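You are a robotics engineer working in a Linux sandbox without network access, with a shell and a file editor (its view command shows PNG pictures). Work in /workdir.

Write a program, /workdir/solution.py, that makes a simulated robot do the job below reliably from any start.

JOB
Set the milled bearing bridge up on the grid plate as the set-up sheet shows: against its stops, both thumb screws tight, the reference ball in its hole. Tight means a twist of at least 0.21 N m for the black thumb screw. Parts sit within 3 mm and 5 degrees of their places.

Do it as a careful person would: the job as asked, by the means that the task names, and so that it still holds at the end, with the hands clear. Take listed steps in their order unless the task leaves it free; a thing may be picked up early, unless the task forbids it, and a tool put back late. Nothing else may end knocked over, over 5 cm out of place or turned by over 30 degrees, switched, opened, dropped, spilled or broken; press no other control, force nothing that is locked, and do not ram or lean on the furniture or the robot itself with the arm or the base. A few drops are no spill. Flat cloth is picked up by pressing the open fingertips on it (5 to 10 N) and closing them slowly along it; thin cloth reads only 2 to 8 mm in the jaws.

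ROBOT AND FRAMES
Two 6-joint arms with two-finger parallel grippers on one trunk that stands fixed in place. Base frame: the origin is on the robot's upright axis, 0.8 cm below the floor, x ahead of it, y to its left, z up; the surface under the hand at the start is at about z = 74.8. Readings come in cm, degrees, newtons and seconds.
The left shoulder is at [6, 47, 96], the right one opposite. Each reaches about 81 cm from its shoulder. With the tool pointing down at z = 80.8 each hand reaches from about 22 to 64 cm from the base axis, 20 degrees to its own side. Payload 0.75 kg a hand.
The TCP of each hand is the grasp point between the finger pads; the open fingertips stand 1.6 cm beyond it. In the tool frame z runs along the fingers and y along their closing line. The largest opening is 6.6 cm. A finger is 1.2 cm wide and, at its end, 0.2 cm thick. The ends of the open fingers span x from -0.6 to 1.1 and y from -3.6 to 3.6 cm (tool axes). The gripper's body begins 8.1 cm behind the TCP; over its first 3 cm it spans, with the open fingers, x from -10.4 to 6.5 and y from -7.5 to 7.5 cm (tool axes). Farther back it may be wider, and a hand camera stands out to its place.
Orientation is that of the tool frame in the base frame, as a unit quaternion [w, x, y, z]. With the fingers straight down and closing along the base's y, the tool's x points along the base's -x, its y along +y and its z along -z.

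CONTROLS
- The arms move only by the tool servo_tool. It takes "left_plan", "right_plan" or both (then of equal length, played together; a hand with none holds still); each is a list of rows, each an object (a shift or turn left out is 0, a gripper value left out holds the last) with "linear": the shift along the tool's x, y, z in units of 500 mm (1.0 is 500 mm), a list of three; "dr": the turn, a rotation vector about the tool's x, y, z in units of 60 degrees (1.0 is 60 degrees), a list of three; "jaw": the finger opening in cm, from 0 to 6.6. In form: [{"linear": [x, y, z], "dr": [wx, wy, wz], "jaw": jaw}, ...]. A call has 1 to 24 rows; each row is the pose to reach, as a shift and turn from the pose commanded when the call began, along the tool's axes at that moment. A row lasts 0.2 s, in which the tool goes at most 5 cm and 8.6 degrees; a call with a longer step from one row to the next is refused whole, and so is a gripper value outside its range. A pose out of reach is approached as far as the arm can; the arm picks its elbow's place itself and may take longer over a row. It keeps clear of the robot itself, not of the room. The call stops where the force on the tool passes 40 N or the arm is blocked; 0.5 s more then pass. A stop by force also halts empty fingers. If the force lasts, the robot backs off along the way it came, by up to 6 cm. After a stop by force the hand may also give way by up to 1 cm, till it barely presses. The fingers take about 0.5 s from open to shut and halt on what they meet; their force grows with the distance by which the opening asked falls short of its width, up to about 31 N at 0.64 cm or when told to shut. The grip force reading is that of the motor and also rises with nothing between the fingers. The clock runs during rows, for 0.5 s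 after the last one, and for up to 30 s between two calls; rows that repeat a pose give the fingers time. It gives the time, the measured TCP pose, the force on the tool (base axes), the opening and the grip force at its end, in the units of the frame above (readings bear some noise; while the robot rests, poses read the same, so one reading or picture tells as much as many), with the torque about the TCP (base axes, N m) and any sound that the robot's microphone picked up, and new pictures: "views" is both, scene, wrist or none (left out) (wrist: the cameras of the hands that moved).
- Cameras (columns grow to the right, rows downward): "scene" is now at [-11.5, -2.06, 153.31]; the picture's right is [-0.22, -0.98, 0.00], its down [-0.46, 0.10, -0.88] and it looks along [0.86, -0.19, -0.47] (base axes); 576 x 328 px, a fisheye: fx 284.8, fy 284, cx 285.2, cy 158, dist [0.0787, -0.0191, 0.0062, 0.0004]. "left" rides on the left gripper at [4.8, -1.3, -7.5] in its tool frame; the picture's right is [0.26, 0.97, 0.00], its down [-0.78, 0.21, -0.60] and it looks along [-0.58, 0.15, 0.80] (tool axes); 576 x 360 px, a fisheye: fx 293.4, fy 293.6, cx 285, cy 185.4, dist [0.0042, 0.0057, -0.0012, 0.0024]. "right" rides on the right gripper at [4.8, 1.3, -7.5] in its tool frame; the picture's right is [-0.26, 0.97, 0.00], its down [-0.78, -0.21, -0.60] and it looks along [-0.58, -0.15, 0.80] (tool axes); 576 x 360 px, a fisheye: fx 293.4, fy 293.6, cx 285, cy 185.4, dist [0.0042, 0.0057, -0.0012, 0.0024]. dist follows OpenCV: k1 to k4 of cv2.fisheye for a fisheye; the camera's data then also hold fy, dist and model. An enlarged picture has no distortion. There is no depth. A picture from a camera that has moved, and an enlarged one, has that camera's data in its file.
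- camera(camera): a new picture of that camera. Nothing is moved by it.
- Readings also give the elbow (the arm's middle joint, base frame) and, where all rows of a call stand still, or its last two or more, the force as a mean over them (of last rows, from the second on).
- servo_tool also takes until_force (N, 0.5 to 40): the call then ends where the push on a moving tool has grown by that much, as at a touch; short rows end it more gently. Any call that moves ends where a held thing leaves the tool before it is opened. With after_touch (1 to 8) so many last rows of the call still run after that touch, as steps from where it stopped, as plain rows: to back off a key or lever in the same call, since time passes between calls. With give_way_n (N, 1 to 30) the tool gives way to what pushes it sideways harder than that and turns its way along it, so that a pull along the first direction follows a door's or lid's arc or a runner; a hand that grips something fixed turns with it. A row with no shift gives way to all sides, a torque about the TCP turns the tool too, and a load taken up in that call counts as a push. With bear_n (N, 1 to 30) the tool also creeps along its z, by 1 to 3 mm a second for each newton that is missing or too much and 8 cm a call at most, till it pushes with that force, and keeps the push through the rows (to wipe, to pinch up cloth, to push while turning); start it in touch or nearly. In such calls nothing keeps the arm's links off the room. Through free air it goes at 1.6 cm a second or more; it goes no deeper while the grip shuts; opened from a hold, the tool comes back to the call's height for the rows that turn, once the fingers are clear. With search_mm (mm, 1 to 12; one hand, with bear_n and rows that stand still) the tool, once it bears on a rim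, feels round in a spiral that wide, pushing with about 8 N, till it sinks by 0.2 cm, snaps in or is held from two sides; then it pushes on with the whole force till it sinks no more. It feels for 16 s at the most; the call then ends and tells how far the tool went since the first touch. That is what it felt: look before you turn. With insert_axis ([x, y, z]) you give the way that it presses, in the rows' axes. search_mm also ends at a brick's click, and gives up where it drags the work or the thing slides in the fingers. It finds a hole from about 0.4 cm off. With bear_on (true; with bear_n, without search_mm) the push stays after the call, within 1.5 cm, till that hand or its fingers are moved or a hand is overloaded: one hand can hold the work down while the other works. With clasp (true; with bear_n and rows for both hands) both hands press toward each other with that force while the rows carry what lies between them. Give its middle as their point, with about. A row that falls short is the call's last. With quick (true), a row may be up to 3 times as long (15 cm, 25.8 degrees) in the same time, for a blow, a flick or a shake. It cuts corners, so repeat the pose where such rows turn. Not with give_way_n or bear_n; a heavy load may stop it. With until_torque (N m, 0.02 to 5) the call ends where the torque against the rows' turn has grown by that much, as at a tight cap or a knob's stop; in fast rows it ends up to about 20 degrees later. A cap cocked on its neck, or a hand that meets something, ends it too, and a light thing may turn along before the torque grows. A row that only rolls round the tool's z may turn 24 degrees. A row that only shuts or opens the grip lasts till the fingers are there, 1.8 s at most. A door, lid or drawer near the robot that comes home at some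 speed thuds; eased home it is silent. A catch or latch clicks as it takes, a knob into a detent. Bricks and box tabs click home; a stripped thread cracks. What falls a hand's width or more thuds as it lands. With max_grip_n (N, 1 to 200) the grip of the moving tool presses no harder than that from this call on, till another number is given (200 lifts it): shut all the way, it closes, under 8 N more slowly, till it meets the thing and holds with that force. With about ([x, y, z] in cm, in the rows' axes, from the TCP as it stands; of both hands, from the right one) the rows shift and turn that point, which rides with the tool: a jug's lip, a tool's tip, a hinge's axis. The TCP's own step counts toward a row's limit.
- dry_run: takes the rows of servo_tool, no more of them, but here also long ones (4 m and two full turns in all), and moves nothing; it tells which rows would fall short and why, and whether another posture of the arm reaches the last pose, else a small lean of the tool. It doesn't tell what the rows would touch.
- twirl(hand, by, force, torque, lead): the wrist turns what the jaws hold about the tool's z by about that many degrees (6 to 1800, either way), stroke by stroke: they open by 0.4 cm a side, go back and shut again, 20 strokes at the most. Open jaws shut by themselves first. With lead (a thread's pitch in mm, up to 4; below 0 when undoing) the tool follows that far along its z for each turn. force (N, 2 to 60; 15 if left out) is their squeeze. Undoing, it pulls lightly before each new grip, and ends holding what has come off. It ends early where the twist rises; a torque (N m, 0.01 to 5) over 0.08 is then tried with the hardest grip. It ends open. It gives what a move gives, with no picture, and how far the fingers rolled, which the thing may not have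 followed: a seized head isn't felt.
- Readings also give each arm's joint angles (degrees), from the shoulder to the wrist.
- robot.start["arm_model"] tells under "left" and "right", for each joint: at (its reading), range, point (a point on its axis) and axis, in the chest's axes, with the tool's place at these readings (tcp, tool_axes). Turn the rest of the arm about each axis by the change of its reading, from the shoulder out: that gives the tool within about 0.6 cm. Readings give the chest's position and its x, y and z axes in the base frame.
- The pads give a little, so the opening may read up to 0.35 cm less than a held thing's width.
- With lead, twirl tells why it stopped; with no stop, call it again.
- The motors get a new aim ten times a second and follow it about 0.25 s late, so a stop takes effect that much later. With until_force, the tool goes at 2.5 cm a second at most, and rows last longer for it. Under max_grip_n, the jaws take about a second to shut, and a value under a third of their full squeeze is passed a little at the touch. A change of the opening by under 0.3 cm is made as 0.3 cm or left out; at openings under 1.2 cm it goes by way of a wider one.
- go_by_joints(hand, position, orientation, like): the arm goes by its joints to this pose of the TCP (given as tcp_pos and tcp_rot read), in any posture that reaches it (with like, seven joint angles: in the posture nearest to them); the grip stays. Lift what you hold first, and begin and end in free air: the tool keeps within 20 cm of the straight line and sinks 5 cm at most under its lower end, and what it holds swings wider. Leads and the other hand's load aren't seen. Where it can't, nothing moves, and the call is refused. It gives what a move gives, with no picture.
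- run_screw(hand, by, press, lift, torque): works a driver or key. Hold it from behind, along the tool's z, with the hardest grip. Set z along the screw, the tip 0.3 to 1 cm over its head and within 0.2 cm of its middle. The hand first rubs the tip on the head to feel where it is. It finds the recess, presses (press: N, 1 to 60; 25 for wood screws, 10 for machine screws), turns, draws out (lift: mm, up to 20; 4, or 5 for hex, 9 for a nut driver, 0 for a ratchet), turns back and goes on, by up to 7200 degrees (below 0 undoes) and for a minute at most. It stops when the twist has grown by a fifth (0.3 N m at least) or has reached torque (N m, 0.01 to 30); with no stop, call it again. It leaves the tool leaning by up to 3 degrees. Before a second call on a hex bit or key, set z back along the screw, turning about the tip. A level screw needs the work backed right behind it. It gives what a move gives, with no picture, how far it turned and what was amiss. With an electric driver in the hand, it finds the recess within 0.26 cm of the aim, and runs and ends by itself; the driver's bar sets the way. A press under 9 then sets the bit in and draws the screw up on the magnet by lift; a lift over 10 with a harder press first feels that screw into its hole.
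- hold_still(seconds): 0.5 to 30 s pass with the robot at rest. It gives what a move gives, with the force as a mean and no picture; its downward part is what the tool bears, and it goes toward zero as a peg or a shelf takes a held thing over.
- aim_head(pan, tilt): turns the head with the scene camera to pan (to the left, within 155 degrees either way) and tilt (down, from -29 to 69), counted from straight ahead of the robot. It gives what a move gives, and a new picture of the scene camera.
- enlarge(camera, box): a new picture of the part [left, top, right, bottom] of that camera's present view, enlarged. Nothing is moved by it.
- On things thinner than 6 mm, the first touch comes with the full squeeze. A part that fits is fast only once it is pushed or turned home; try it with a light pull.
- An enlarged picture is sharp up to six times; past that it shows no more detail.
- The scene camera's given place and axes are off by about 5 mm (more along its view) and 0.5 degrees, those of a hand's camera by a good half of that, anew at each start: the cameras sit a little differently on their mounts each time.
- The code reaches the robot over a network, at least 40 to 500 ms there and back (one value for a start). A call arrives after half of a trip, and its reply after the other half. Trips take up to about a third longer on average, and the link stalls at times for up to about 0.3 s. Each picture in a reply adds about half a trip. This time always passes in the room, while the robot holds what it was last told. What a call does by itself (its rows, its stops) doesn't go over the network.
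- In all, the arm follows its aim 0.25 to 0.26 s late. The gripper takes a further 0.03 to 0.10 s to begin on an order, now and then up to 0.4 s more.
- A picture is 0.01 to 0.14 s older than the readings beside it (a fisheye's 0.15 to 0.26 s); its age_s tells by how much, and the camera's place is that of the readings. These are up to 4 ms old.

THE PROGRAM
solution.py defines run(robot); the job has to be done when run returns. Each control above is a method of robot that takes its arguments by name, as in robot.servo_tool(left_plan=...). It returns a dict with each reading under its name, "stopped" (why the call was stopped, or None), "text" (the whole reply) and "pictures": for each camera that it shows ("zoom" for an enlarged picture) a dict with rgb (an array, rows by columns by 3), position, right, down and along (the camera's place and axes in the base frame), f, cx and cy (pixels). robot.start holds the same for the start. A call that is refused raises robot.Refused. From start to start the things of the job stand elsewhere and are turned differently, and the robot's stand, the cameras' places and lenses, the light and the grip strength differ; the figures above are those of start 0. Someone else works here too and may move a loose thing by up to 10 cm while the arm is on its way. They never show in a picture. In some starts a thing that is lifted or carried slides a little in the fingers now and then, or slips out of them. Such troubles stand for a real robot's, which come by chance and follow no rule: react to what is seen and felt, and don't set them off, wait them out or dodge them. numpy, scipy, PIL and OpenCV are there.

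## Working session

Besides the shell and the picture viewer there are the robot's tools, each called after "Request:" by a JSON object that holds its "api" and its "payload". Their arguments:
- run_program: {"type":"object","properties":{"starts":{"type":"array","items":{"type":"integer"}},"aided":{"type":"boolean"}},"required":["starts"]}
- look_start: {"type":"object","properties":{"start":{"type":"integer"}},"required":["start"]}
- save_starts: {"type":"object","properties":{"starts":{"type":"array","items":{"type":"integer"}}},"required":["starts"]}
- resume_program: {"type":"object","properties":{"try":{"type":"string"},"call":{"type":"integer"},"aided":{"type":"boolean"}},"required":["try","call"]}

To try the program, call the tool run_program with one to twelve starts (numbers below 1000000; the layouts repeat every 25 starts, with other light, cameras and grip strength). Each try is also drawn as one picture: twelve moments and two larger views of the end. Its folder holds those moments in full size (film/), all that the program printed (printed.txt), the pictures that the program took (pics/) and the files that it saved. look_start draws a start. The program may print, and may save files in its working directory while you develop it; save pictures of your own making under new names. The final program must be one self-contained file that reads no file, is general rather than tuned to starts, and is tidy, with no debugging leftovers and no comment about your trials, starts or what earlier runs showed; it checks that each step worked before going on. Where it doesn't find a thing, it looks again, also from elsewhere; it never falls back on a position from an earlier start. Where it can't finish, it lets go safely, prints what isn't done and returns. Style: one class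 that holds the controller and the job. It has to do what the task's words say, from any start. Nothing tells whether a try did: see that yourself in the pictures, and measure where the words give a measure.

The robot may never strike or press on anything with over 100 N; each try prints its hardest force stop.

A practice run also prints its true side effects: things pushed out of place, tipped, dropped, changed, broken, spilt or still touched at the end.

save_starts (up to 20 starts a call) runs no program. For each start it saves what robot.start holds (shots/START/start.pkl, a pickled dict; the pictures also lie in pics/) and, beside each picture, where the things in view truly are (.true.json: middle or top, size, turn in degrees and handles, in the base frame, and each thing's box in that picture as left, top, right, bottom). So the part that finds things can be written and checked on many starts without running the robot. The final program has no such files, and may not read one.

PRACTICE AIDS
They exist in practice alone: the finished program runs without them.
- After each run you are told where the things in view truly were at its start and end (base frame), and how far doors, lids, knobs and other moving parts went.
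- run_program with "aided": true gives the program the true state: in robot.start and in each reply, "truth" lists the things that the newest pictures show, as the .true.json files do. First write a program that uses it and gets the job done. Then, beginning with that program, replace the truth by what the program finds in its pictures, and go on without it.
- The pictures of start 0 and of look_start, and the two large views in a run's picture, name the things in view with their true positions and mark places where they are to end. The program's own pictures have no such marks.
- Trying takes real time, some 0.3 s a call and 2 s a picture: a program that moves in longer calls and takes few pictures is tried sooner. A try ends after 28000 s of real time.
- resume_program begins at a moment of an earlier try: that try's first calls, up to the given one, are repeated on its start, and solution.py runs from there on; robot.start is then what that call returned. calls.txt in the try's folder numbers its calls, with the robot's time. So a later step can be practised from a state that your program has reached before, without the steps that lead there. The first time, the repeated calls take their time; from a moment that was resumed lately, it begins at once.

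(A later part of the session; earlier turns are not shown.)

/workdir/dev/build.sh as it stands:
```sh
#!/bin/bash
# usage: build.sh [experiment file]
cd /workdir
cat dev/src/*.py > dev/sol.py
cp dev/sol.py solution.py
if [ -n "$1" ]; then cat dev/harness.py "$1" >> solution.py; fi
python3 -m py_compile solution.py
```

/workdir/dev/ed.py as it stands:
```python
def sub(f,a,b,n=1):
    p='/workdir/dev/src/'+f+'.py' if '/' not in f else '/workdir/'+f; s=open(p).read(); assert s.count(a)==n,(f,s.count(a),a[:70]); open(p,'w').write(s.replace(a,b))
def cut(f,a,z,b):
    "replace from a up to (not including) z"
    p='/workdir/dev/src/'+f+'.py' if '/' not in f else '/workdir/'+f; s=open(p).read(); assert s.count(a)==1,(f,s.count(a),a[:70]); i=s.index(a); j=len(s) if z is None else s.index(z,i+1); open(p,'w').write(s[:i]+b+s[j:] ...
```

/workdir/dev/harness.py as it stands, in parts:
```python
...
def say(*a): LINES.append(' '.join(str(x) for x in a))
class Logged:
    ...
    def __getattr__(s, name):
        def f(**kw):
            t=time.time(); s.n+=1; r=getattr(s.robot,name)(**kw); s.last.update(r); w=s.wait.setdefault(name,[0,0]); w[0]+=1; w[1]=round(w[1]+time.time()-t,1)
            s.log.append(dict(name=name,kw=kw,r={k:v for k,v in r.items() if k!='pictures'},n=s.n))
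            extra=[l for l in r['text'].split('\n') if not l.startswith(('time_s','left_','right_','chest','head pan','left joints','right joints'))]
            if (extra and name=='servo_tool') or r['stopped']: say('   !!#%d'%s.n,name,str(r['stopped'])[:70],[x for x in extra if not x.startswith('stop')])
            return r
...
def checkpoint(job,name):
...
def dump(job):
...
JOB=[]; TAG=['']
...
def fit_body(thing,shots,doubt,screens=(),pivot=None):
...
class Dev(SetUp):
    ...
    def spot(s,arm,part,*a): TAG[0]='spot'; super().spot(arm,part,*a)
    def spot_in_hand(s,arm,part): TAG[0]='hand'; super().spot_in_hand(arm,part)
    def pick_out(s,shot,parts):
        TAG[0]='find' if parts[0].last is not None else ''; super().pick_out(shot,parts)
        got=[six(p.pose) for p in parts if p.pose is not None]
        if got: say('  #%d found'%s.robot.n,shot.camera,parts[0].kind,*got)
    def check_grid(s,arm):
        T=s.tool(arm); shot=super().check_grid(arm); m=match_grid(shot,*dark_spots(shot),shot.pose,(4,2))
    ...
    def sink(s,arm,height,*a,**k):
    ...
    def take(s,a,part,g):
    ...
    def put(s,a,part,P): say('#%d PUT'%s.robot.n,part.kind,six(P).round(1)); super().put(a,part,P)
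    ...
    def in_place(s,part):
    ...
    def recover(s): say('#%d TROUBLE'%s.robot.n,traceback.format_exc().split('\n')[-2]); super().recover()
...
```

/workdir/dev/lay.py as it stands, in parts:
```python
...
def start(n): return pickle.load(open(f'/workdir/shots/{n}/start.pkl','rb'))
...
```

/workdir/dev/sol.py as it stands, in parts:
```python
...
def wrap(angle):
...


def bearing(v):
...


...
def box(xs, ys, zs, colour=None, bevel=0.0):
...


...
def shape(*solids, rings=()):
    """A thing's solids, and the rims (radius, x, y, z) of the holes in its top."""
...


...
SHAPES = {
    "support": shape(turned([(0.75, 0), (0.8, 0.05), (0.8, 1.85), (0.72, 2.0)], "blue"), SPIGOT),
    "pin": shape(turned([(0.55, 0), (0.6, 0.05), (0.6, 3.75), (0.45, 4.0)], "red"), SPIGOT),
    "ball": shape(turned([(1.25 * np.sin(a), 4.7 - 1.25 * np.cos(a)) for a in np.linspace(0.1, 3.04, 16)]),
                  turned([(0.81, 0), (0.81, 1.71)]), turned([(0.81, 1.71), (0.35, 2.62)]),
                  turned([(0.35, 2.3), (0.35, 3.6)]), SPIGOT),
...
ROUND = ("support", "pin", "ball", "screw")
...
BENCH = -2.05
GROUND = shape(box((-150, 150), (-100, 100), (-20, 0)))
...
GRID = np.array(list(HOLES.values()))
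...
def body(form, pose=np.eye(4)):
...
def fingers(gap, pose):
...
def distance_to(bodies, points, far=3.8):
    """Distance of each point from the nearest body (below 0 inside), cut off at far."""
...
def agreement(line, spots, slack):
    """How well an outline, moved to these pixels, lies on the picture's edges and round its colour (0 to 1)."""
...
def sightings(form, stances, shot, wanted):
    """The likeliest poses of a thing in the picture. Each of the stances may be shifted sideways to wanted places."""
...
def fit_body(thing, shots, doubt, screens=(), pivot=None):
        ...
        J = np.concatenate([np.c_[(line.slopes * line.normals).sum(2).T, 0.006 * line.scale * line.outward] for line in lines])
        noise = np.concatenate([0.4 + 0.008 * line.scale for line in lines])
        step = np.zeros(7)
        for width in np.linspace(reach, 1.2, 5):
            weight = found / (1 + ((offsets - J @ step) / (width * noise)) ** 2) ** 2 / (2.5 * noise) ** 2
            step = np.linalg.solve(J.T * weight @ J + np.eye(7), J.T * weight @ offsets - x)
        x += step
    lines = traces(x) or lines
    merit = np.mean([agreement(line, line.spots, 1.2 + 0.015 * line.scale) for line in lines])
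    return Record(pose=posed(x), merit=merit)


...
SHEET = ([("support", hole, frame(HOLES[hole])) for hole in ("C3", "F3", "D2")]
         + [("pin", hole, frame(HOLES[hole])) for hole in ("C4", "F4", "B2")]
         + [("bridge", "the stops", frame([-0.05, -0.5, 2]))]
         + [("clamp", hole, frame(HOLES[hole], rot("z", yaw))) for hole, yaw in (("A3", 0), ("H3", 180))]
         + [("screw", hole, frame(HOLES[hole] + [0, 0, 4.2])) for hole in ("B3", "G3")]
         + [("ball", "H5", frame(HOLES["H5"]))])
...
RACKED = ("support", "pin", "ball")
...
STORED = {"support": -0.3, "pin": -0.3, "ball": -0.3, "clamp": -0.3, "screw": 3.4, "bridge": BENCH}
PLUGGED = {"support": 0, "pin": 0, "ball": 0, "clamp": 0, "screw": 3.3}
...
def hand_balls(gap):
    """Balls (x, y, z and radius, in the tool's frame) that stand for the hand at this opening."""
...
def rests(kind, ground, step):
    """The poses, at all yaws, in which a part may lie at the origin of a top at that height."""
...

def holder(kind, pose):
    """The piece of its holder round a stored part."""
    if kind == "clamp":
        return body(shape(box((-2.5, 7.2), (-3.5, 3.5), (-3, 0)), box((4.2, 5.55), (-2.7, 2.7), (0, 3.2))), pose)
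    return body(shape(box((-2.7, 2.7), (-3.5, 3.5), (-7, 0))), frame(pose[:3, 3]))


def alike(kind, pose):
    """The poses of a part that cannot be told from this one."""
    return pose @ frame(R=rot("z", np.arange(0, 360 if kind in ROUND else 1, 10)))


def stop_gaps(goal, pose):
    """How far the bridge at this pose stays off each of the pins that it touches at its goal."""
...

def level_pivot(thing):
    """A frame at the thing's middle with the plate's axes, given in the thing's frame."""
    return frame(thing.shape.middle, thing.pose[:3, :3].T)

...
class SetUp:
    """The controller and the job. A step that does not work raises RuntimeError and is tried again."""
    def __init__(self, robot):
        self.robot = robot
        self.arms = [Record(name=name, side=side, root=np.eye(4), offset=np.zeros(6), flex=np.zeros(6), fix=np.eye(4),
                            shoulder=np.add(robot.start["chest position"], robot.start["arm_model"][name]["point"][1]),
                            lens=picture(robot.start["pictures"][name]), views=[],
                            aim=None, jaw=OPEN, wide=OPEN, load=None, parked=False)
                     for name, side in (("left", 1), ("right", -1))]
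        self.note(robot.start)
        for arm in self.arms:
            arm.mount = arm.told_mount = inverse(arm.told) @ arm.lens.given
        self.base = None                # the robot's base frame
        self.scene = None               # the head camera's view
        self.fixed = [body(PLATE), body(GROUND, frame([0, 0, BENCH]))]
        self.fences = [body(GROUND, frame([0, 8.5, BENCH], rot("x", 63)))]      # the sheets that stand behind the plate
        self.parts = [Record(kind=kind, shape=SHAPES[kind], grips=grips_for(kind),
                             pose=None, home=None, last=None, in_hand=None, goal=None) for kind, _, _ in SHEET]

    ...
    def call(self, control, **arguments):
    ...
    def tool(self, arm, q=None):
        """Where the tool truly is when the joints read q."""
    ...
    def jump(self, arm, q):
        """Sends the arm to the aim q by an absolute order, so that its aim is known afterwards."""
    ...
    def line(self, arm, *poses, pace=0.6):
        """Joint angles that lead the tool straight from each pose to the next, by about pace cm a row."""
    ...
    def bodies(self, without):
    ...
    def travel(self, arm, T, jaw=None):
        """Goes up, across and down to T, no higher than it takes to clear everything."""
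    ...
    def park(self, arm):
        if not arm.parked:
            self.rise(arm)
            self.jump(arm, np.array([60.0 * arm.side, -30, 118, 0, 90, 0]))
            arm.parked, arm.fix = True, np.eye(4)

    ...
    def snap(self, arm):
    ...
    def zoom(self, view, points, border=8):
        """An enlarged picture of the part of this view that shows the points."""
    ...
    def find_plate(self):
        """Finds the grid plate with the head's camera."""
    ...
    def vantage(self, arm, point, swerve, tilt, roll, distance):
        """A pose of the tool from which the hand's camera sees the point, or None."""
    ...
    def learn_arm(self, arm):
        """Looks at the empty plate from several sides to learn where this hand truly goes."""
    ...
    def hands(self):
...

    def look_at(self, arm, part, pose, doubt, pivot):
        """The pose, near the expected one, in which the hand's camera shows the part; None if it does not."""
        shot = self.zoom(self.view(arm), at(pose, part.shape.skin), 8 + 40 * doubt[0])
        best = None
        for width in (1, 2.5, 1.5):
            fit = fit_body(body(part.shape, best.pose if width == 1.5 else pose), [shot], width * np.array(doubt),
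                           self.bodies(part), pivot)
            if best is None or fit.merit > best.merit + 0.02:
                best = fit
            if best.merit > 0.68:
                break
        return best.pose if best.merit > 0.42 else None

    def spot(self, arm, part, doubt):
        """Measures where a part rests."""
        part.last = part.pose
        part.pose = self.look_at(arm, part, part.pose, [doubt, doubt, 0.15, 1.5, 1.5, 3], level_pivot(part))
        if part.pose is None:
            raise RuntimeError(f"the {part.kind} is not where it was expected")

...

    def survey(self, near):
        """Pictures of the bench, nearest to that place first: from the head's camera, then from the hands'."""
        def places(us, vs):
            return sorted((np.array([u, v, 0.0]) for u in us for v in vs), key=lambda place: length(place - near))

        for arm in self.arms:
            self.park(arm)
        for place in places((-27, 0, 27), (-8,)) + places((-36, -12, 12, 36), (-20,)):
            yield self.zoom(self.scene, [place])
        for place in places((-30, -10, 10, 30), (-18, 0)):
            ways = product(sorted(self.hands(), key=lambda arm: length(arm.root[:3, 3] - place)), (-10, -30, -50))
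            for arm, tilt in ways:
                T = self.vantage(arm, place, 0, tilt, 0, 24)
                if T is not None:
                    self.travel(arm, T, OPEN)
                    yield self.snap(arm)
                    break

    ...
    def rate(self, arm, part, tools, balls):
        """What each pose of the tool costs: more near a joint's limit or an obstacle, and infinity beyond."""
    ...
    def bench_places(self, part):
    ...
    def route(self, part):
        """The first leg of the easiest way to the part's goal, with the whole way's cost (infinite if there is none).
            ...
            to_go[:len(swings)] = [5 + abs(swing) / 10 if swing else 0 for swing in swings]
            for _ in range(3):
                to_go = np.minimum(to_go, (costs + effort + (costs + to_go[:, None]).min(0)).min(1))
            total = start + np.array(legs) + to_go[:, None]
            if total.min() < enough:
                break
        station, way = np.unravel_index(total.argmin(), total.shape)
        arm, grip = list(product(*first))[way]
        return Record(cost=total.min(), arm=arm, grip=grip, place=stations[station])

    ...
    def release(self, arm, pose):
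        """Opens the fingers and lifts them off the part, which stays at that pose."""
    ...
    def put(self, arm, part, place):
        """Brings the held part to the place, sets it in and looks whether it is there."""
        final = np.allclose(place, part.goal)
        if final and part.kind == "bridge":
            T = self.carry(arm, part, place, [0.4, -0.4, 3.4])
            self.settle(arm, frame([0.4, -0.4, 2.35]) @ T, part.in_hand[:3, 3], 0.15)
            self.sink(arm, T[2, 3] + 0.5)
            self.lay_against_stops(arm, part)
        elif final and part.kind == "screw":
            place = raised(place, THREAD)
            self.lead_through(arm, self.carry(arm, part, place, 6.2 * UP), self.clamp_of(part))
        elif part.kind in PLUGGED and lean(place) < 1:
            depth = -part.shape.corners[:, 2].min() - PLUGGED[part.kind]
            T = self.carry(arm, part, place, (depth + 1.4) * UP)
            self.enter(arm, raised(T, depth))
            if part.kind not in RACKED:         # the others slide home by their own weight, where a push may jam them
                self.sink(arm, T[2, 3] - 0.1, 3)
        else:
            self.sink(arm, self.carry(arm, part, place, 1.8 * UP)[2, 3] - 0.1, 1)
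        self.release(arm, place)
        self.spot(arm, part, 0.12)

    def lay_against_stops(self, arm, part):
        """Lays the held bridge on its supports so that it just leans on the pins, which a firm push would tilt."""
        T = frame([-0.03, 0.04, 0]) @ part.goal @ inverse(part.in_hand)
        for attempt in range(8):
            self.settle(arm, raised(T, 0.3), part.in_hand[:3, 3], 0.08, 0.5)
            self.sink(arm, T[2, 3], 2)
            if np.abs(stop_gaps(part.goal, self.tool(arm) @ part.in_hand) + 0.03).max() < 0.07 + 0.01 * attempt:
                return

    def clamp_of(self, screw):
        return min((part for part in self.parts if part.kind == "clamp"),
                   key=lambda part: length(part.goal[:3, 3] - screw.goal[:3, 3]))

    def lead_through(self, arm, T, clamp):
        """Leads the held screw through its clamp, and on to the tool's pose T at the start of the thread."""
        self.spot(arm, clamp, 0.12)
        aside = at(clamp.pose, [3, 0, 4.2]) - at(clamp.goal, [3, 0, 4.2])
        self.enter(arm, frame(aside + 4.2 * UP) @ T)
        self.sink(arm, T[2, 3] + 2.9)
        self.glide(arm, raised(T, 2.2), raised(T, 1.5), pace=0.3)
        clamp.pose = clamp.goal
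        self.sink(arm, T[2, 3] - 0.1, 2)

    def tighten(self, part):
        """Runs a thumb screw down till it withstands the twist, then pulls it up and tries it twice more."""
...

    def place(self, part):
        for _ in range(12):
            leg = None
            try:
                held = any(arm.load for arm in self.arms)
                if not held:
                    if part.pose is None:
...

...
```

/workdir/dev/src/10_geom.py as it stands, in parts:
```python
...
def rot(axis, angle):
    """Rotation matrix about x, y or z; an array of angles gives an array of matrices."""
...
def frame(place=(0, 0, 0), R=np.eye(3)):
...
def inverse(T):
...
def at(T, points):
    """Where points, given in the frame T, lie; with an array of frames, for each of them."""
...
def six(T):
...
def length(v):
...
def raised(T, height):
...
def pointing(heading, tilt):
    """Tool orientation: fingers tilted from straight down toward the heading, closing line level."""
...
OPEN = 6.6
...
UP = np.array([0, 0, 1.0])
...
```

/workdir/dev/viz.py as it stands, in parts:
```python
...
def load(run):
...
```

```bash
cd /workdir && cat dev/lay.py; python3 dev/lay.py 2>/dev/null | awk '$1==5||$1==11||$1==14||$1==20||$1==29||$1==30||$1==38||$1==41||$1==34||$1==36||$1==15'; ls shots/14 shots/14/pics; python3 - <<'E'
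import cv2,numpy as np
ims=[cv2.imread(f'/workdir/shots/{n}/pics/000_scene.png') for n in (5,11,14,20,29,30,38,41,34)]
for im,n in zip(ims,(5,11,14,20,29,30,38,41,34)): cv2.putText(im,str(n),(5,20),0,.7,(0,0,255),2)
cv2.imwrite('/tmp/m.png',np.vstack([np.hstack(ims[i:i+3]) for i in (0,3,6)]))
E
```

```text
from viz import *
import json
def true_things(n):
    import glob
    if n>=100: 
        t=load(f'017_start{n}')['log'][0]['r']['truth']; return t['things'] if isinstance(t,dict) else t
    return json.load(open(f'/workdir/shots/{n}/pics/000_scene.true.json'))['things']
def true_plate(n):
    T=true_things(n); b=[t for t in T if t['name']=='reference ball'][0]
    loc={'reference ball':[(-21.3,1.35)],'yellow clamp':[(23.6,.28),(23.6,5.7)],'black thumb screw':[(35.0,.28),(35.0,5.7)]}
    P=frame(R=rot('z',b['yaw'])); P[:3,3]=np.r_[b['centre'][:2],b['foot_top_z'][1]]-at(P,[-21.3,1.35,5.65])
    A=[];B=[]
    for t in T:
        if t['name'] in loc:
            c=np.array(loc[t['name']]); l=at(inverse(P),t['centre'])[:2]; A.append(c[length(c-l).argmin()]); B.append(t['centre'][:2])
    A=np.array(A)@[1,1j];B=np.array(B)@[1,1j]; r=((B-B.mean())*np.conj(A-A.mean())).sum(); r/=abs(r); o=B.mean()-r*A.mean()
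    return frame([o.real,o.imag,P[2,3]],rot('z',np.degrees(np.angle(r))))
def true_bridge(n):
  for n in (n%25,n%25+25):
    if n>44: break
    b=[t for t in true_things(n) if 'bridge' in t['name']]
    if b: return inverse(true_plate(n))@frame(np.r_[b[0]['centre'][:2],b[0]['foot_top_z'][0]],rot('z',b[0]['yaw']))
def start(n): return pickle.load(open(f'/workdir/shots/{n}/start.pkl','rb'))
ALL=list(range(45))+[100,103,106,107,111,115,112,118,119,113]
if __name__=='__main__':
    for n in ALL:
        P=true_plate(n); B=true_bridge(n)
        if length(P[:2,3]-[57.5,-2])>5.5: print(n,P[:3,3].round(1),bearing(P[:3,0]).round(1),'bridge',None if B is None else (six(B)[[0,1,5]].round(1),'boss at',at(P@B,[2,0,0]).round(1)))
5 [ 40.5 -42.7  76.4] -125.5 bridge None
11 [ 33.4 -75.5  76.4] -134.4 bridge (array([ 15.9, -19.4, -23.6]), 'boss at', array([  6.5, -73.9,  74.2]))
14 [ 39.1 -43.2  76.6] -128.3 bridge (array([ 25.5, -20.2,  -7.7]), 'boss at', array([  6. , -52.1,  74.5]))
15 [ 54.7 -23.4  75.2] -102.8 bridge (array([ 15. , -18.1, -26.2]), 'boss at', array([ 32.4, -35.6,  73.1]))
20 [ 32.3 -47.6  76.6] -137.0 bridge None
29 [ 40.4 -43.3  76.4] -127.6 bridge (array([ 20.1, -21. ,  14.5]), 'boss at', array([ 10.7, -48.3,  74.3]))
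30 [ 40.5 -42.7  76.1] -125.5 bridge None
34 [65.4 -9.5 76.4] -89.1 bridge (array([ 29.7, -13.4,  -2.9]), 'boss at', array([ 52.3, -41.4,  74.2]))
36 [ 56.8 -10.   76.8] -89.4 bridge (array([ 15.9, -19.4, -23.6]), 'boss at', array([ 36.7, -27.9,  74.6]))
38 [ 39.  -41.7  76.6] -128.1 bridge (array([ 14.2, -22.6,  38. ]), 'boss at', array([ 12.4, -40.9,  74.5]))
41 [ 39.6 -40.7  76.4] -123.7 bridge (array([ 26.2, -13.7,  13.8]), 'boss at', array([ 13. , -56.7,  74.3]))
shots/14:
pics
start.pkl

shots/14/pics:
000_left.json
000_left.png
000_left.true.json
000_right.json
000_right.png
000_right.true.json
000_scene.json
000_scene.png
000_scene.true.json
```

View /tmp/m.png

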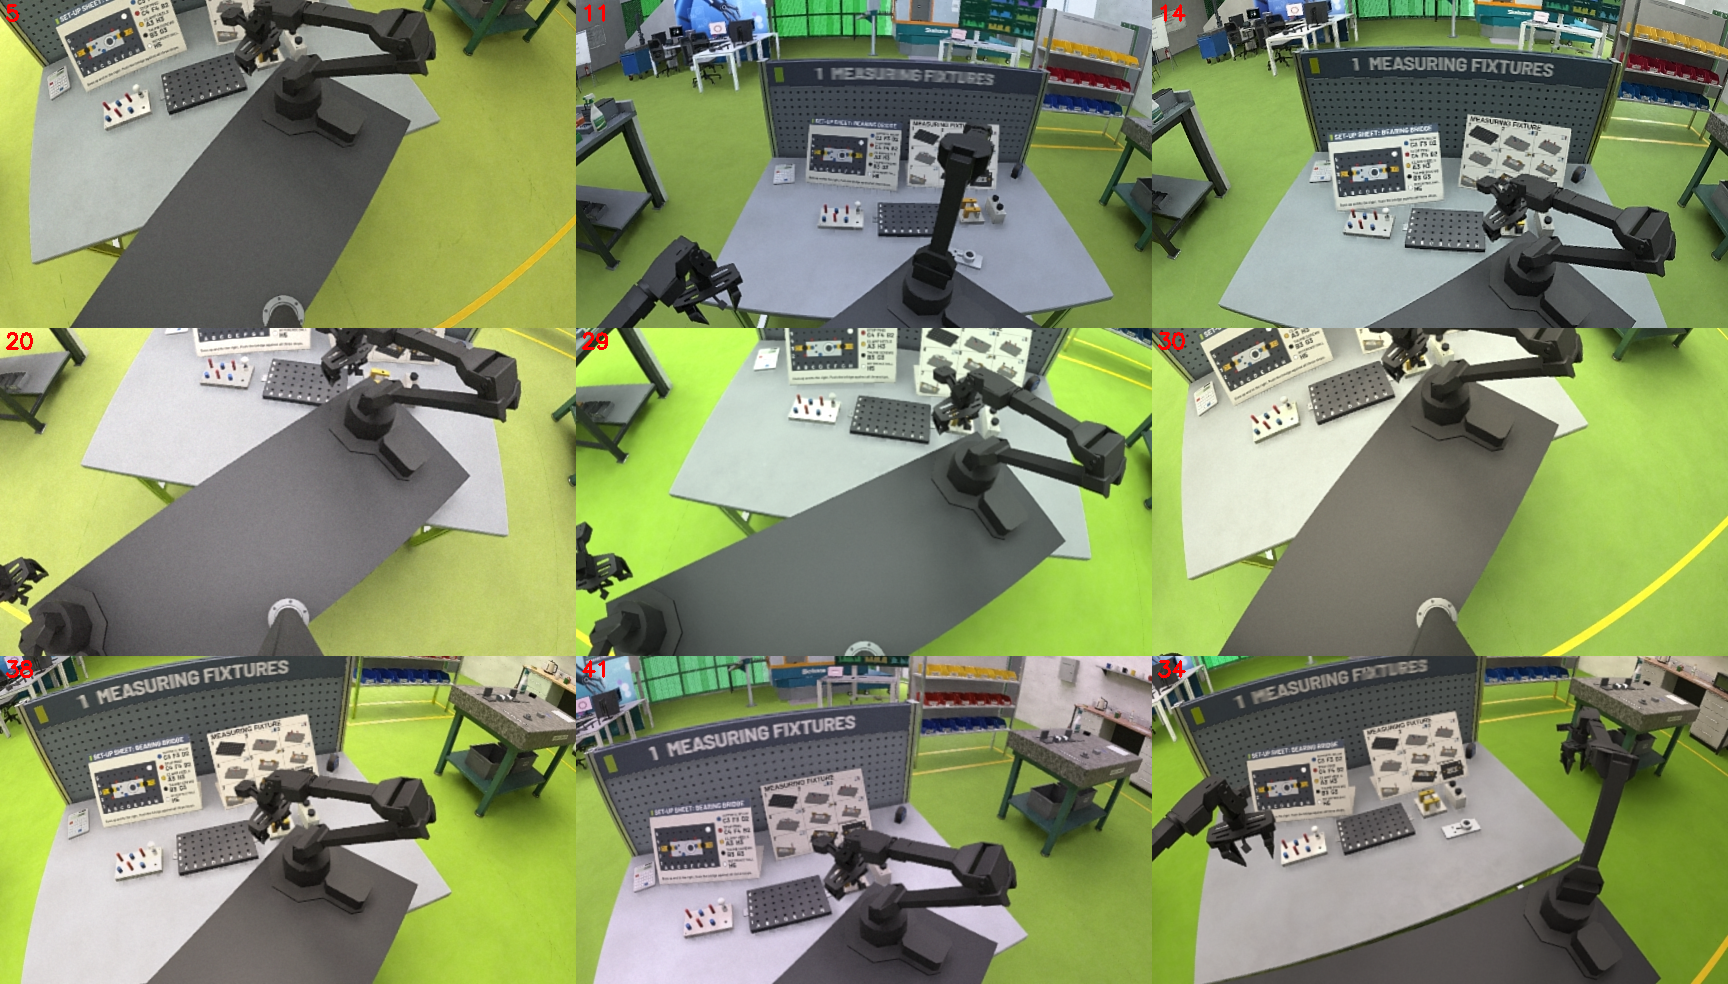

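```bash
cd /workdir && rm -rf dev/src_v3 && cp -r dev/src dev/src_v3 && cat > /tmp/e.py <<'E'
import sys; sys.path.insert(0,'/workdir/dev')
from ed import *
# park in hops
cut('50_control','''            self.jump(arm, np.array([60.0 * arm.side''','''            arm.parked, arm.fix''','''            rest = np.array([60.0 * arm.side, -30, 118, 0, 90, 0])
            for q in np.linspace(arm.q, rest, int(abs(rest[0] - arm.q[0]) / 80) + 2)[1:]:
                self.jump(arm, q)
''')
sub('50_control','in_hand=None, goal=None) for kind, _, _ in SHEET]','in_hand=None, goal=None, done=False)\n                      for kind, _, _ in SHEET]')
# holders
cut('45_grips','def holder(','def alike(','''def holder(kind, poses):
    """The holder of the parts that are stored at these poses."""
    pose = poses[0] if kind == "clamp" else frame(poses[0][:3, 3])
    places = at(inverse(pose), np.array(poses)[:, :3, 3])
    xs, ys, _ = zip(places.min(0) - 2.7, places.max(0) + 2.7)
    if kind == "clamp":
        return body(shape(box((xs[0], 7.2), ys, (-3, 0)), box((4.2, 5.55), ys, (0, 3.2))), pose)
    return body(shape(box(xs, ys, (-7, 0))), pose)


''')
sub('45_grips','''def level_pivot(thing):
    """A frame at the thing's middle with the plate's axes, given in the thing's frame."""
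    return frame(thing.shape.middle, thing.pose[:3, :3].T)''','''def pivot_of(thing, axes=np.eye(3)):
    """A frame at the thing's middle with these axes, given in the thing's frame."""
    return frame(thing.shape.middle, thing.pose[:3, :3].T @ axes)''')
sub('60_see','[doubt, doubt, 0.15, 1.5, 1.5, 3], level_pivot(part))','[doubt, doubt, 0.15, 1.5, 1.5, 3], pivot_of(part))')
cut('60_see','    def survey(',None,'''    def hover(self, point, distance, tilts):
        """Brings the nearest hand that can see the point over it, and gives that arm; None if neither can."""
        for arm, tilt in product(sorted(self.hands(), key=lambda arm: length(arm.root[:3, 3] - point)), tilts):
            T = self.vantage(arm, point, 0, tilt, 0, distance)
            if T is not None:
                self.travel(arm, T, OPEN)
                return arm
        return None

    def overview(self, points):
        """An enlarged picture from the head's camera, with the arms out of its way."""
        for arm in self.arms:
            self.park(arm)
        return self.zoom(self.scene, points)

    def survey(self, near):
        """Pictures of the bench, nearest to that place first: from the head's camera, then from the hands'."""
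        def places(us, vs):
            return sorted((np.array([u, v, 0.0]) for u in us for v in vs), key=lambda place: length(place - near))

        for place in places((-27, 0, 27), (-8,)) + places((-36, -12, 12, 36), (-24,)) + places((-50, -14, 14, 50), (-2,)):
            yield self.overview([place])
        for place in places((-30, -10, 10, 30), (-18, 2)):
            arm = self.hover(place, 24, (-10, -30, -50))
            if arm:
                yield self.snap(arm)

    def candidates(self, shot, part, count):
        """Poses in which the picture shows a part like this one that is not known yet, the surest first.

        A part that has not been seen so far is looked for in its holder, a lost one in any pose.
        """
        kind, form, lost = part.kind, part.shape, part.last is not None
        heights = {(STORED[kind], STORED[kind])}
        if lost:
            heights |= {(part.goal[2, 3], 0), (PLUGGED.get(kind, 0), 0)}
        stances = [(frame([0, 0, height], rot("z", yaw)), ground)
                   for height, ground in heights for yaw in range(0, 1 if kind in ROUND else 360, 10)]
        if lost:
            stances += [(pose, ground) for ground in (BENCH, 0) for pose in rests(kind, ground, 10)]
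            stances += [(frame((PLUGGED.get(kind, 1) + 0.7) * UP, rot("z", yaw) @ rot("y", tilt) @ rot("z", -yaw)), 0)
                        for yaw in range(0, 360, 30) for tilt in (10, 22)]

        def wanted(places, ground):
            beside = distance_to([self.fixed[0], *self.fixed[2:]], places * [1, 1, 0] - [0, 0, 1.5])
            return (places[:, 1] < 8.5 + 6 * lost) & ((not lost) | (beside > -1 if ground == BENCH else beside < 1))

        def apart(A, B):
            return length(at(A, form.skin) - at(B, form.skin)).max()

        known = [other for other in self.parts if other.pose is not None]
        doubt = [0.3, 0.3, 0.3, 6, 6, 6] if lost else [0.25, 0.25, 0.05, 0, 0, 5]
        tried, fits = [], []
        for merit, pose, ground in sightings(form, stances, shot, wanted):
            if merit < 0.5 or len(tried) > count + 3:
                break
            if all(apart(pose, other) > 2.5 for other in tried) and distance_to(known, at(pose, form.middle)) > 0.8:
                tried.append(pose)
                thing = body(form, pose)
                fits.append(fit_body(thing, [shot], doubt, [body(GROUND, frame([0, 0, ground])), *known], pivot_of(thing)))
        return [fit.pose for fit in sorted(fits, key=lambda fit: -fit.merit) if fit.merit > 0.57]

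    def confirm(self, part, shot):
        """Measures a part that was sighted in this picture from close by, and forgets it if it is not there."""
        arm = self.hover(at(part.pose, part.shape.middle), 19, (15, 30, -15, -40))
        part.pose = arm and self.look_at(arm, part, part.pose, [0.3, 0.3, 0.8, 5, 5, 5],
                                         pivot_of(part, shot.pose[:3, :3]), 0.5)

    def find(self, parts):
        """Looks for these parts till all are found or there is nowhere left to look from."""
        for shot in self.survey(np.zeros(3) if parts[0].last is None else parts[0].last[:3, 3]):
            for kind, form in SHAPES.items():
                missing = [part for part in parts if part.kind == kind and part.pose is None]
                for pose in self.candidates(shot, missing[0], len(missing)) if missing else ():
                    if missing and all(length(at(pose, form.middle) - at(other.pose, form.middle)) > 1.5
                                       for other in self.parts if other.kind == kind and other.pose is not None):
                        missing[0].pose = pose
                        if missing[0].last is not None:
                            self.confirm(missing[0], shot)
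                        missing = [part for part in missing if part.pose is None]
            if all(part.pose is not None for part in parts):
                return

    def review(self, parts):
        """Measures parts on the plate with the head's camera. One that it does not show there is lost."""
        shot = self.overview(GRID)
        for part in parts:
            fit = fit_body(part, [shot], [0.15, 0.15, 0.03, 1, 1, 2], self.bodies(part), pivot_of(part))
            part.last, part.pose = part.pose, fit.pose if fit.merit > 0.4 else None
''')
sub('60_see','def look_at(self, arm, part, pose, doubt, pivot):','def look_at(self, arm, part, pose, doubt, pivot, sure=0.42):')
sub('60_see','8 + 40 * doubt[0])','8 + 40 * max(doubt[:3]))')
sub('60_see','best.merit > 0.42 else','best.merit > sure else')
sub('40_fit','''    merit = np.mean([agreement(line, line.spots, 1.2 + 0.015 * line.scale) for line in lines])''','''    merit = np.mean([agreement(line, line.spots, 1.2 + 0.015 * line.scale) * min(len(line.spots) / 50, 1) for line in lines])''')
cut('70_job','    def place(self',None,'''    def advance(self, spare):
        """Takes one of these like parts a leg nearer to their goal, one that has left its holder first."""
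        held = [arm.load for arm in self.arms if arm.load]
        strays = [part for part in spare if part.pose is not None and part.pose is not part.home]
        for parts in [held] if held else [strays, [part for part in spare if part.pose is not None]]:
            leg = min(map(self.route, parts), key=lambda leg: leg.cost, default=None)
            if leg and leg.cost < np.inf:
                break
        else:
            if held:
                self.lay_down(leg.arm)
            raise RuntimeError(f"no hand can bring a {spare[0].kind} to its place")
        leg.grip.cost += 0.7            # stays if the leg fails, so that another grip is tried next
        if not held:
            self.take(leg.arm, leg.part, leg.grip)
        self.put(leg.arm, leg.part, leg.place)
        leg.grip.cost -= 0.7

    def step(self, kind, goal):
        """Does one step of the sheet, and goes on trying till a part of that kind is seen at the goal."""
        spare = [part for part in self.parts if part.kind == kind and not part.done]
        for part in spare:
            part.goal = goal
        searches, problem = 0, f"the {kind} does not stay in its place"
        for _ in range(14):
            try:
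                missing = [part for part in spare if part.pose is None]
                if missing and not any(arm.load for arm in self.arms):
                    self.find(missing)
                    if all(part.pose is None for part in missing):
                        searches += 1
                        for part in missing:
                            part.last = goal if part.last is None else part.last
                        raise RuntimeError(f"a {kind} was not found")
                for part in spare:
                    if part.pose is not None and self.in_place(part):
                        if kind == "screw":
                            self.tighten(part)
                        part.done = True
                        return
                self.advance(spare)
            except RuntimeError as trouble:
                problem = trouble
                self.recover()
            if searches > 1:
                break
        raise RuntimeError(problem)

    def prepare(self):
        """Finds the plate and the parts, and learns the arms."""
        for arm in self.arms:
            self.park(arm)
        self.find_plate()
        for arm in self.arms:
            self.learn_arm(arm)
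        if not self.hands():
            raise RuntimeError("neither hand's camera found the plate")
        self.find(self.parts)
        for part in self.parts:
            part.home = part.pose
        for kinds in (RACKED, ("clamp",), ("screw",)):
            poses = [part.pose for part in self.parts if part.kind in kinds and part.pose is not None]
            self.fixed += [holder(kinds[0], poses)] if poses else []

    def withdraw(self):
        """Lays down what is still held and takes both hands clear."""
        for arm in self.arms:
            if arm.load:
                self.lay_down(arm)
        for arm in self.arms:
            self.park(arm)

    def run(self):
        steps = list(SHEET)
        try:
            self.prepare()
            for kind, _, goal in SHEET:
                self.step(kind, goal)
                steps.pop(0)
        except RuntimeError as trouble:
            print(f"Stopped: {trouble}.")
        try:
            self.withdraw()
        except RuntimeError as trouble:
            print(f"The hands are not clear: {trouble}.")
        for kind, where, _ in steps:
            print(f"Not done: the {kind} at {where}.")
        if not steps:
            print("The bridge is set up as the sheet shows.")


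def run(robot):
    SetUp(robot).run()
''')
sub('70_job','return Record(cost=total.min(), arm=arm,','return Record(cost=total.min(), part=part, arm=arm,')
sub('70_job','''        self.release(arm, place)
        self.spot(arm, part, 0.12)
''','''        self.release(arm, place)
        self.spot(arm, part, 0.12)
        if final and part.kind == "bridge":
            self.review([part])

    def lay_down(self, arm):
        """Lays the held part on the bench as it sits in the fingers. It has to be looked for afterwards."""
        part, balls = arm.load, hand_balls(arm.wide)
        tools = np.array([frame(place[:3, 3], pointing(heading, tilt)) for place in self.bench_places(part)[::4]
                          for heading in range(0, 360, 20) for tilt in range(-30, 51, 10)])
        tools[:, 2, 3] += BENCH - at(tools @ part.in_hand, part.shape.corners)[..., 2].min(1)
        T = tools[np.argmin(self.rate(arm, part, tools, balls) + at(tools @ part.in_hand, [part.shape.middle])[:, 0, 2])]
        self.travel(arm, raised(T, 2))
        self.sink(arm, T[2, 3], short=2)
        part.last = T @ part.in_hand
        self.release(arm, None)
''')
# harness
sub('dev/harness.py','''    def pick_out(s,shot,parts):
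        TAG[0]='find' if parts[0].last is not None else ''; super().pick_out(shot,parts)
        got=[six(p.pose) for p in parts if p.pose is not None]
        if got: say('  #%d found'%s.robot.n,shot.camera,parts[0].kind,*got)
''','''    def candidates(s,shot,part,count):
        TAG[0]='find' if part.last is not None else ''; t=time.process_time(); got=super().candidates(shot,part,count)
        if got: say('  #%d found'%s.robot.n,shot.camera,part.kind,'%.0fs'%(time.process_time()-t),*[six(g).round(1) for g in got])
        return got
    def confirm(s,part,shot): TAG[0]='confirm'; super().confirm(part,shot)
    def review(s,parts):
        TAG[0]='review'
        for p in parts:
            if p.kind=='bridge': say('   gaps hand',stop_gaps(p.goal,p.pose))
        super().review(parts)
    def lay_down(s,arm): say('#%d LAY DOWN'%s.robot.n); super().lay_down(arm)
''')
sub('dev/harness.py',"'left joints','right joints'))]","'left joints','right joints','stops so far'))]")
E
python3 /tmp/e.py; cat dev/plan.py | head -40; sed -n 1,200p dev/src/10_geom.py >/dev/null
```

```text
from lay import *
TR={'support':[(-29.7,1.3),(-33.9,-3.5),(-25.5,-3.5)],'pin':[(-33.9,1.3),(-25.5,1.3),(-29.7,-3.5)],'ball':[(-21.3,1.3)],'clamp':[(21.3,.28),(21.3,5.7)],'screw':[(35,.28),(35,5.7)]}
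def make(n,cls=SetUp,robot=None):
    job=cls(robot or Record(start=start(1))); job.base=inverse(true_plate(n))
    job.fences.append(body(shape(box((-40, 19), (-63, 63), (78.5, 85))), job.base))
    for a in job.arms:
        a.root=job.base@frame(a.shoulder); a.views=[0]*7 if length(a.root[:2,3])<92 else []
    left={k:list(v) for k,v in TR.items()}
    for p in job.parts:
        if p.kind=='bridge': p.pose=true_bridge(n)
        else: p.home=p.pose=frame([*left[p.kind].pop(),STORED[p.kind]]); job.fixed.append(holder(p.kind,p.pose))
    return job
def gname(part,g):
    t=np.degrees(np.arccos(-g.pose[2,2])); return ('e' if g.width>6 else '')+'%d'%round(t*(-1 if g.pose[2,0]>0 else 1))+('s' if g.cost>=2+(g.width>6)+(g.pose[2,0]>0) else '')
def pname(part,P):
    h=[k for k,v in HOLES.items() if length(v[:2]-P[:2,3])<.1]; return (h[0] if h else '(%d,%d)'%tuple(P[:2,3]))+('/%d'%round(bearing(P[:3,0])) if part.kind=='clamp' else '')
if __name__=='__main__':
  for n in map(int,sys.argv[1:]):
    t=time.time(); job=make(n); out=[]
    for kind,name,goal in SHEET:
        job.place=lambda p:None; job.step(kind,goal); part=[p for p in job.parts if p.goal is goal][0]; legs=[]
        try:
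            if part.pose is None: raise RuntimeError
            while not job.in_place(part) and len(legs)<6:
                L=job.route(part); a,g,P=L.arm,L.grip,L.place
                if L.cost==np.inf: raise RuntimeError
                legs.append(a.name[0].upper()+gname(part,g)+'>'+pname(part,P)); part.pose=P
            if kind=='screw':
                for c in job.parts:
                    if c.kind=='clamp': c.pose=c.goal
                a,g,h=job.stroke(part); legs.append('turn'+a.name[0].upper()+gname(part,g)+':%d'%np.ptp(h))
        except RuntimeError as e: legs.append('FAIL'); part.pose=goal
        out.append(kind[:2]+' '+' '.join(legs))
    print(n,'%.0fs'%(time.time()-t),' | '.join(out),flush=True)
```

```bash
cd /workdir && cat > /tmp/e.py <<'E'
import sys; sys.path.insert(0,'/workdir/dev')
from ed import *
sub('70_job','''        self.spot(arm, clamp, 0.12)
        aside''','''        seen = self.look_at(arm, clamp, clamp.pose, [0.12, 0.12, 0.15, 1.5, 1.5, 3], pivot_of(clamp))
        clamp.pose = clamp.pose if seen is None else seen
        aside''')
sub('dev/plan.py','''; job.fixed.append(holder(p.kind,p.pose))
''','''
    for kinds in (RACKED, ("clamp",), ("screw",)): job.fixed.append(holder(kinds[0],[p.pose for p in job.parts if p.kind in kinds]))
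''')
sub('dev/plan.py','''job.place=lambda p:None; job.step(kind,goal); part=[p for p in job.parts if p.goal is goal][0]; legs=[]
''','''spare=[p for p in job.parts if p.kind==kind and not p.done]; legs=[]
        for p in spare: p.goal=goal
        part=min(spare,key=lambda p:job.route(p).cost) if len(spare)>1 else spare[0]; part.done=True
''')
E
python3 /tmp/e.py; cat > dev/e10.py <<'E'
class Drop(Dev):
    rng=None; dropped=(); due=None
    def take(s,arm,part,grip):
        if id(part) not in s.dropped:
            s.dropped+=(id(part),)
            if s.rng.random()<{'support':.3,'pin':.3,'bridge':.6,'clamp':.4,'screw':.4,'ball':.7}[part.kind]: s.due=int(s.rng.integers(10,45))
        super().take(arm,part,grip)
    def check_grid(s,arm): s.due=None; return super().check_grid(arm)
    def play(s,arm,rows,**k):
        if arm.load and s.due is not None:
            if s.due>len(rows): s.due-=len(rows)
            else:
                n,s.due=s.due,None; kind=arm.load.kind
                super().play(arm,rows[:n]); T=s.tool(arm); super().play(arm,[(arm.aim,min(arm.gap+1,6.6))]*4+[(arm.aim,0)]*5)
                say('#%d DROP'%s.robot.n,kind,T[:3,3].round(1),'gap',arm.gap); raise RuntimeError('dropped')
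        return super().play(arm,rows,**k)
    def overview(s,points):
        shot=super().overview(points)
        if s.tell:
            s.tell,kind=None,s.tell; s.call('camera',camera='scene')
            say('   TRUE',*[(at(s.base,t['centre']).round(1),t['tilt'],round(wrap(t['yaw']+bearing(s.base[:3,0])))) for t in s.robot.last['truth'] if kind in t['name']])
        return shot
    tell=None
    def find(s,parts): s.tell=parts[0].kind if len(parts)<4 else None; super().find(parts)
    def tighten(s,part): pass
def run(robot):
    job=Drop(Logged(robot)); JOB.append(job); job.rng=np.random.default_rng(int(abs(robot.start['left_tcp_pos'][1]*100+robot.start['head pan, tilt'][0]*10))+SEED)
    steps(job,-1,0)
    for k,(kind,_,goal) in enumerate(SHEET):
        try: job.step(kind,goal); checkpoint(job,k)
        except Exception as e:
            say('FAILED',k,repr(e)); print('failed',k,kind,repr(e)[:80] if isinstance(e,RuntimeError) else traceback.format_exc()[-500:])
            spare=[p for p in job.parts if p.kind==kind and not p.done]; min(spare,key=lambda p:p.pose is p.home).done=True
            try: job.withdraw()
            except Exception: print(traceback.format_exc()[-400:]); break
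    dump(job)
SEED=0
E
bash dev/build.sh dev/e10.py && python3 dev/plan.py 12 11 7 34 38
```

```text
12 11s su L38>C3 | su L30>C1 R38>F3 | su L38>D2 | pi L38>C4 | pi L30>C1 R38>F4 | pi L30>B2 | br R38>(0,0) | cl Re30>D1/0 L38>A3/0 | cl Re38>H1/75 R45>H3/165 | sc R52>B3 turnL30:70 | sc R30>G3 turnR38:69 | ba L30>C1 R38>H5
11 5s su R18>C3 | su R18>F3 | su R18>D2 | pi R18>C4 | pi R18>F4 | pi R18>B2 | br R18>(0,0) | cl R18>A3/0 | cl R18>H3/180 | sc R18>B3 turnR18:70 | sc R18>G3 turnR18:70 | ba R18>H5
7 13s su L38>A1 R38>C3 | su L38>A1 R38>F3 | su L38>A1 R38>D2 | pi L38>A1 R45>C4 | pi L38>A1 R38>F4 | pi L45>B2 | br R30>(0,0) | cl R18>E1/-90 R45>A3/-35 | cl Re30>G1/60 R38s>H3/180 | sc R38>B3 turnR45:56 | sc R30>G3 turnR30:70 | ba L38>A1 R38>H5
34 14s su L38>A1 R52>C3 | su L45>B1 R38>F3 | su L45>B1 R38>D2 | pi FAIL | pi L38>A1 R45>F4 | pi L52s>B2 | br R38>(0,0) | cl FAIL | cl Re18>H1/60 R38>H3/165 | sc R52>B3 FAIL | sc R30>G3 turnR38:69 | ba L45>A1 R45>H5
38 5s su R18>C3 | su R18>F3 | su R30>D2 | pi R18>C4 | pi R18>F4 | pi R30>B2 | br FAIL | cl R18>A3/0 | cl R18>H3/180 | sc R18>B3 turnR18:70 | sc R18>G3 turnR5:70 | ba R18>H5
```

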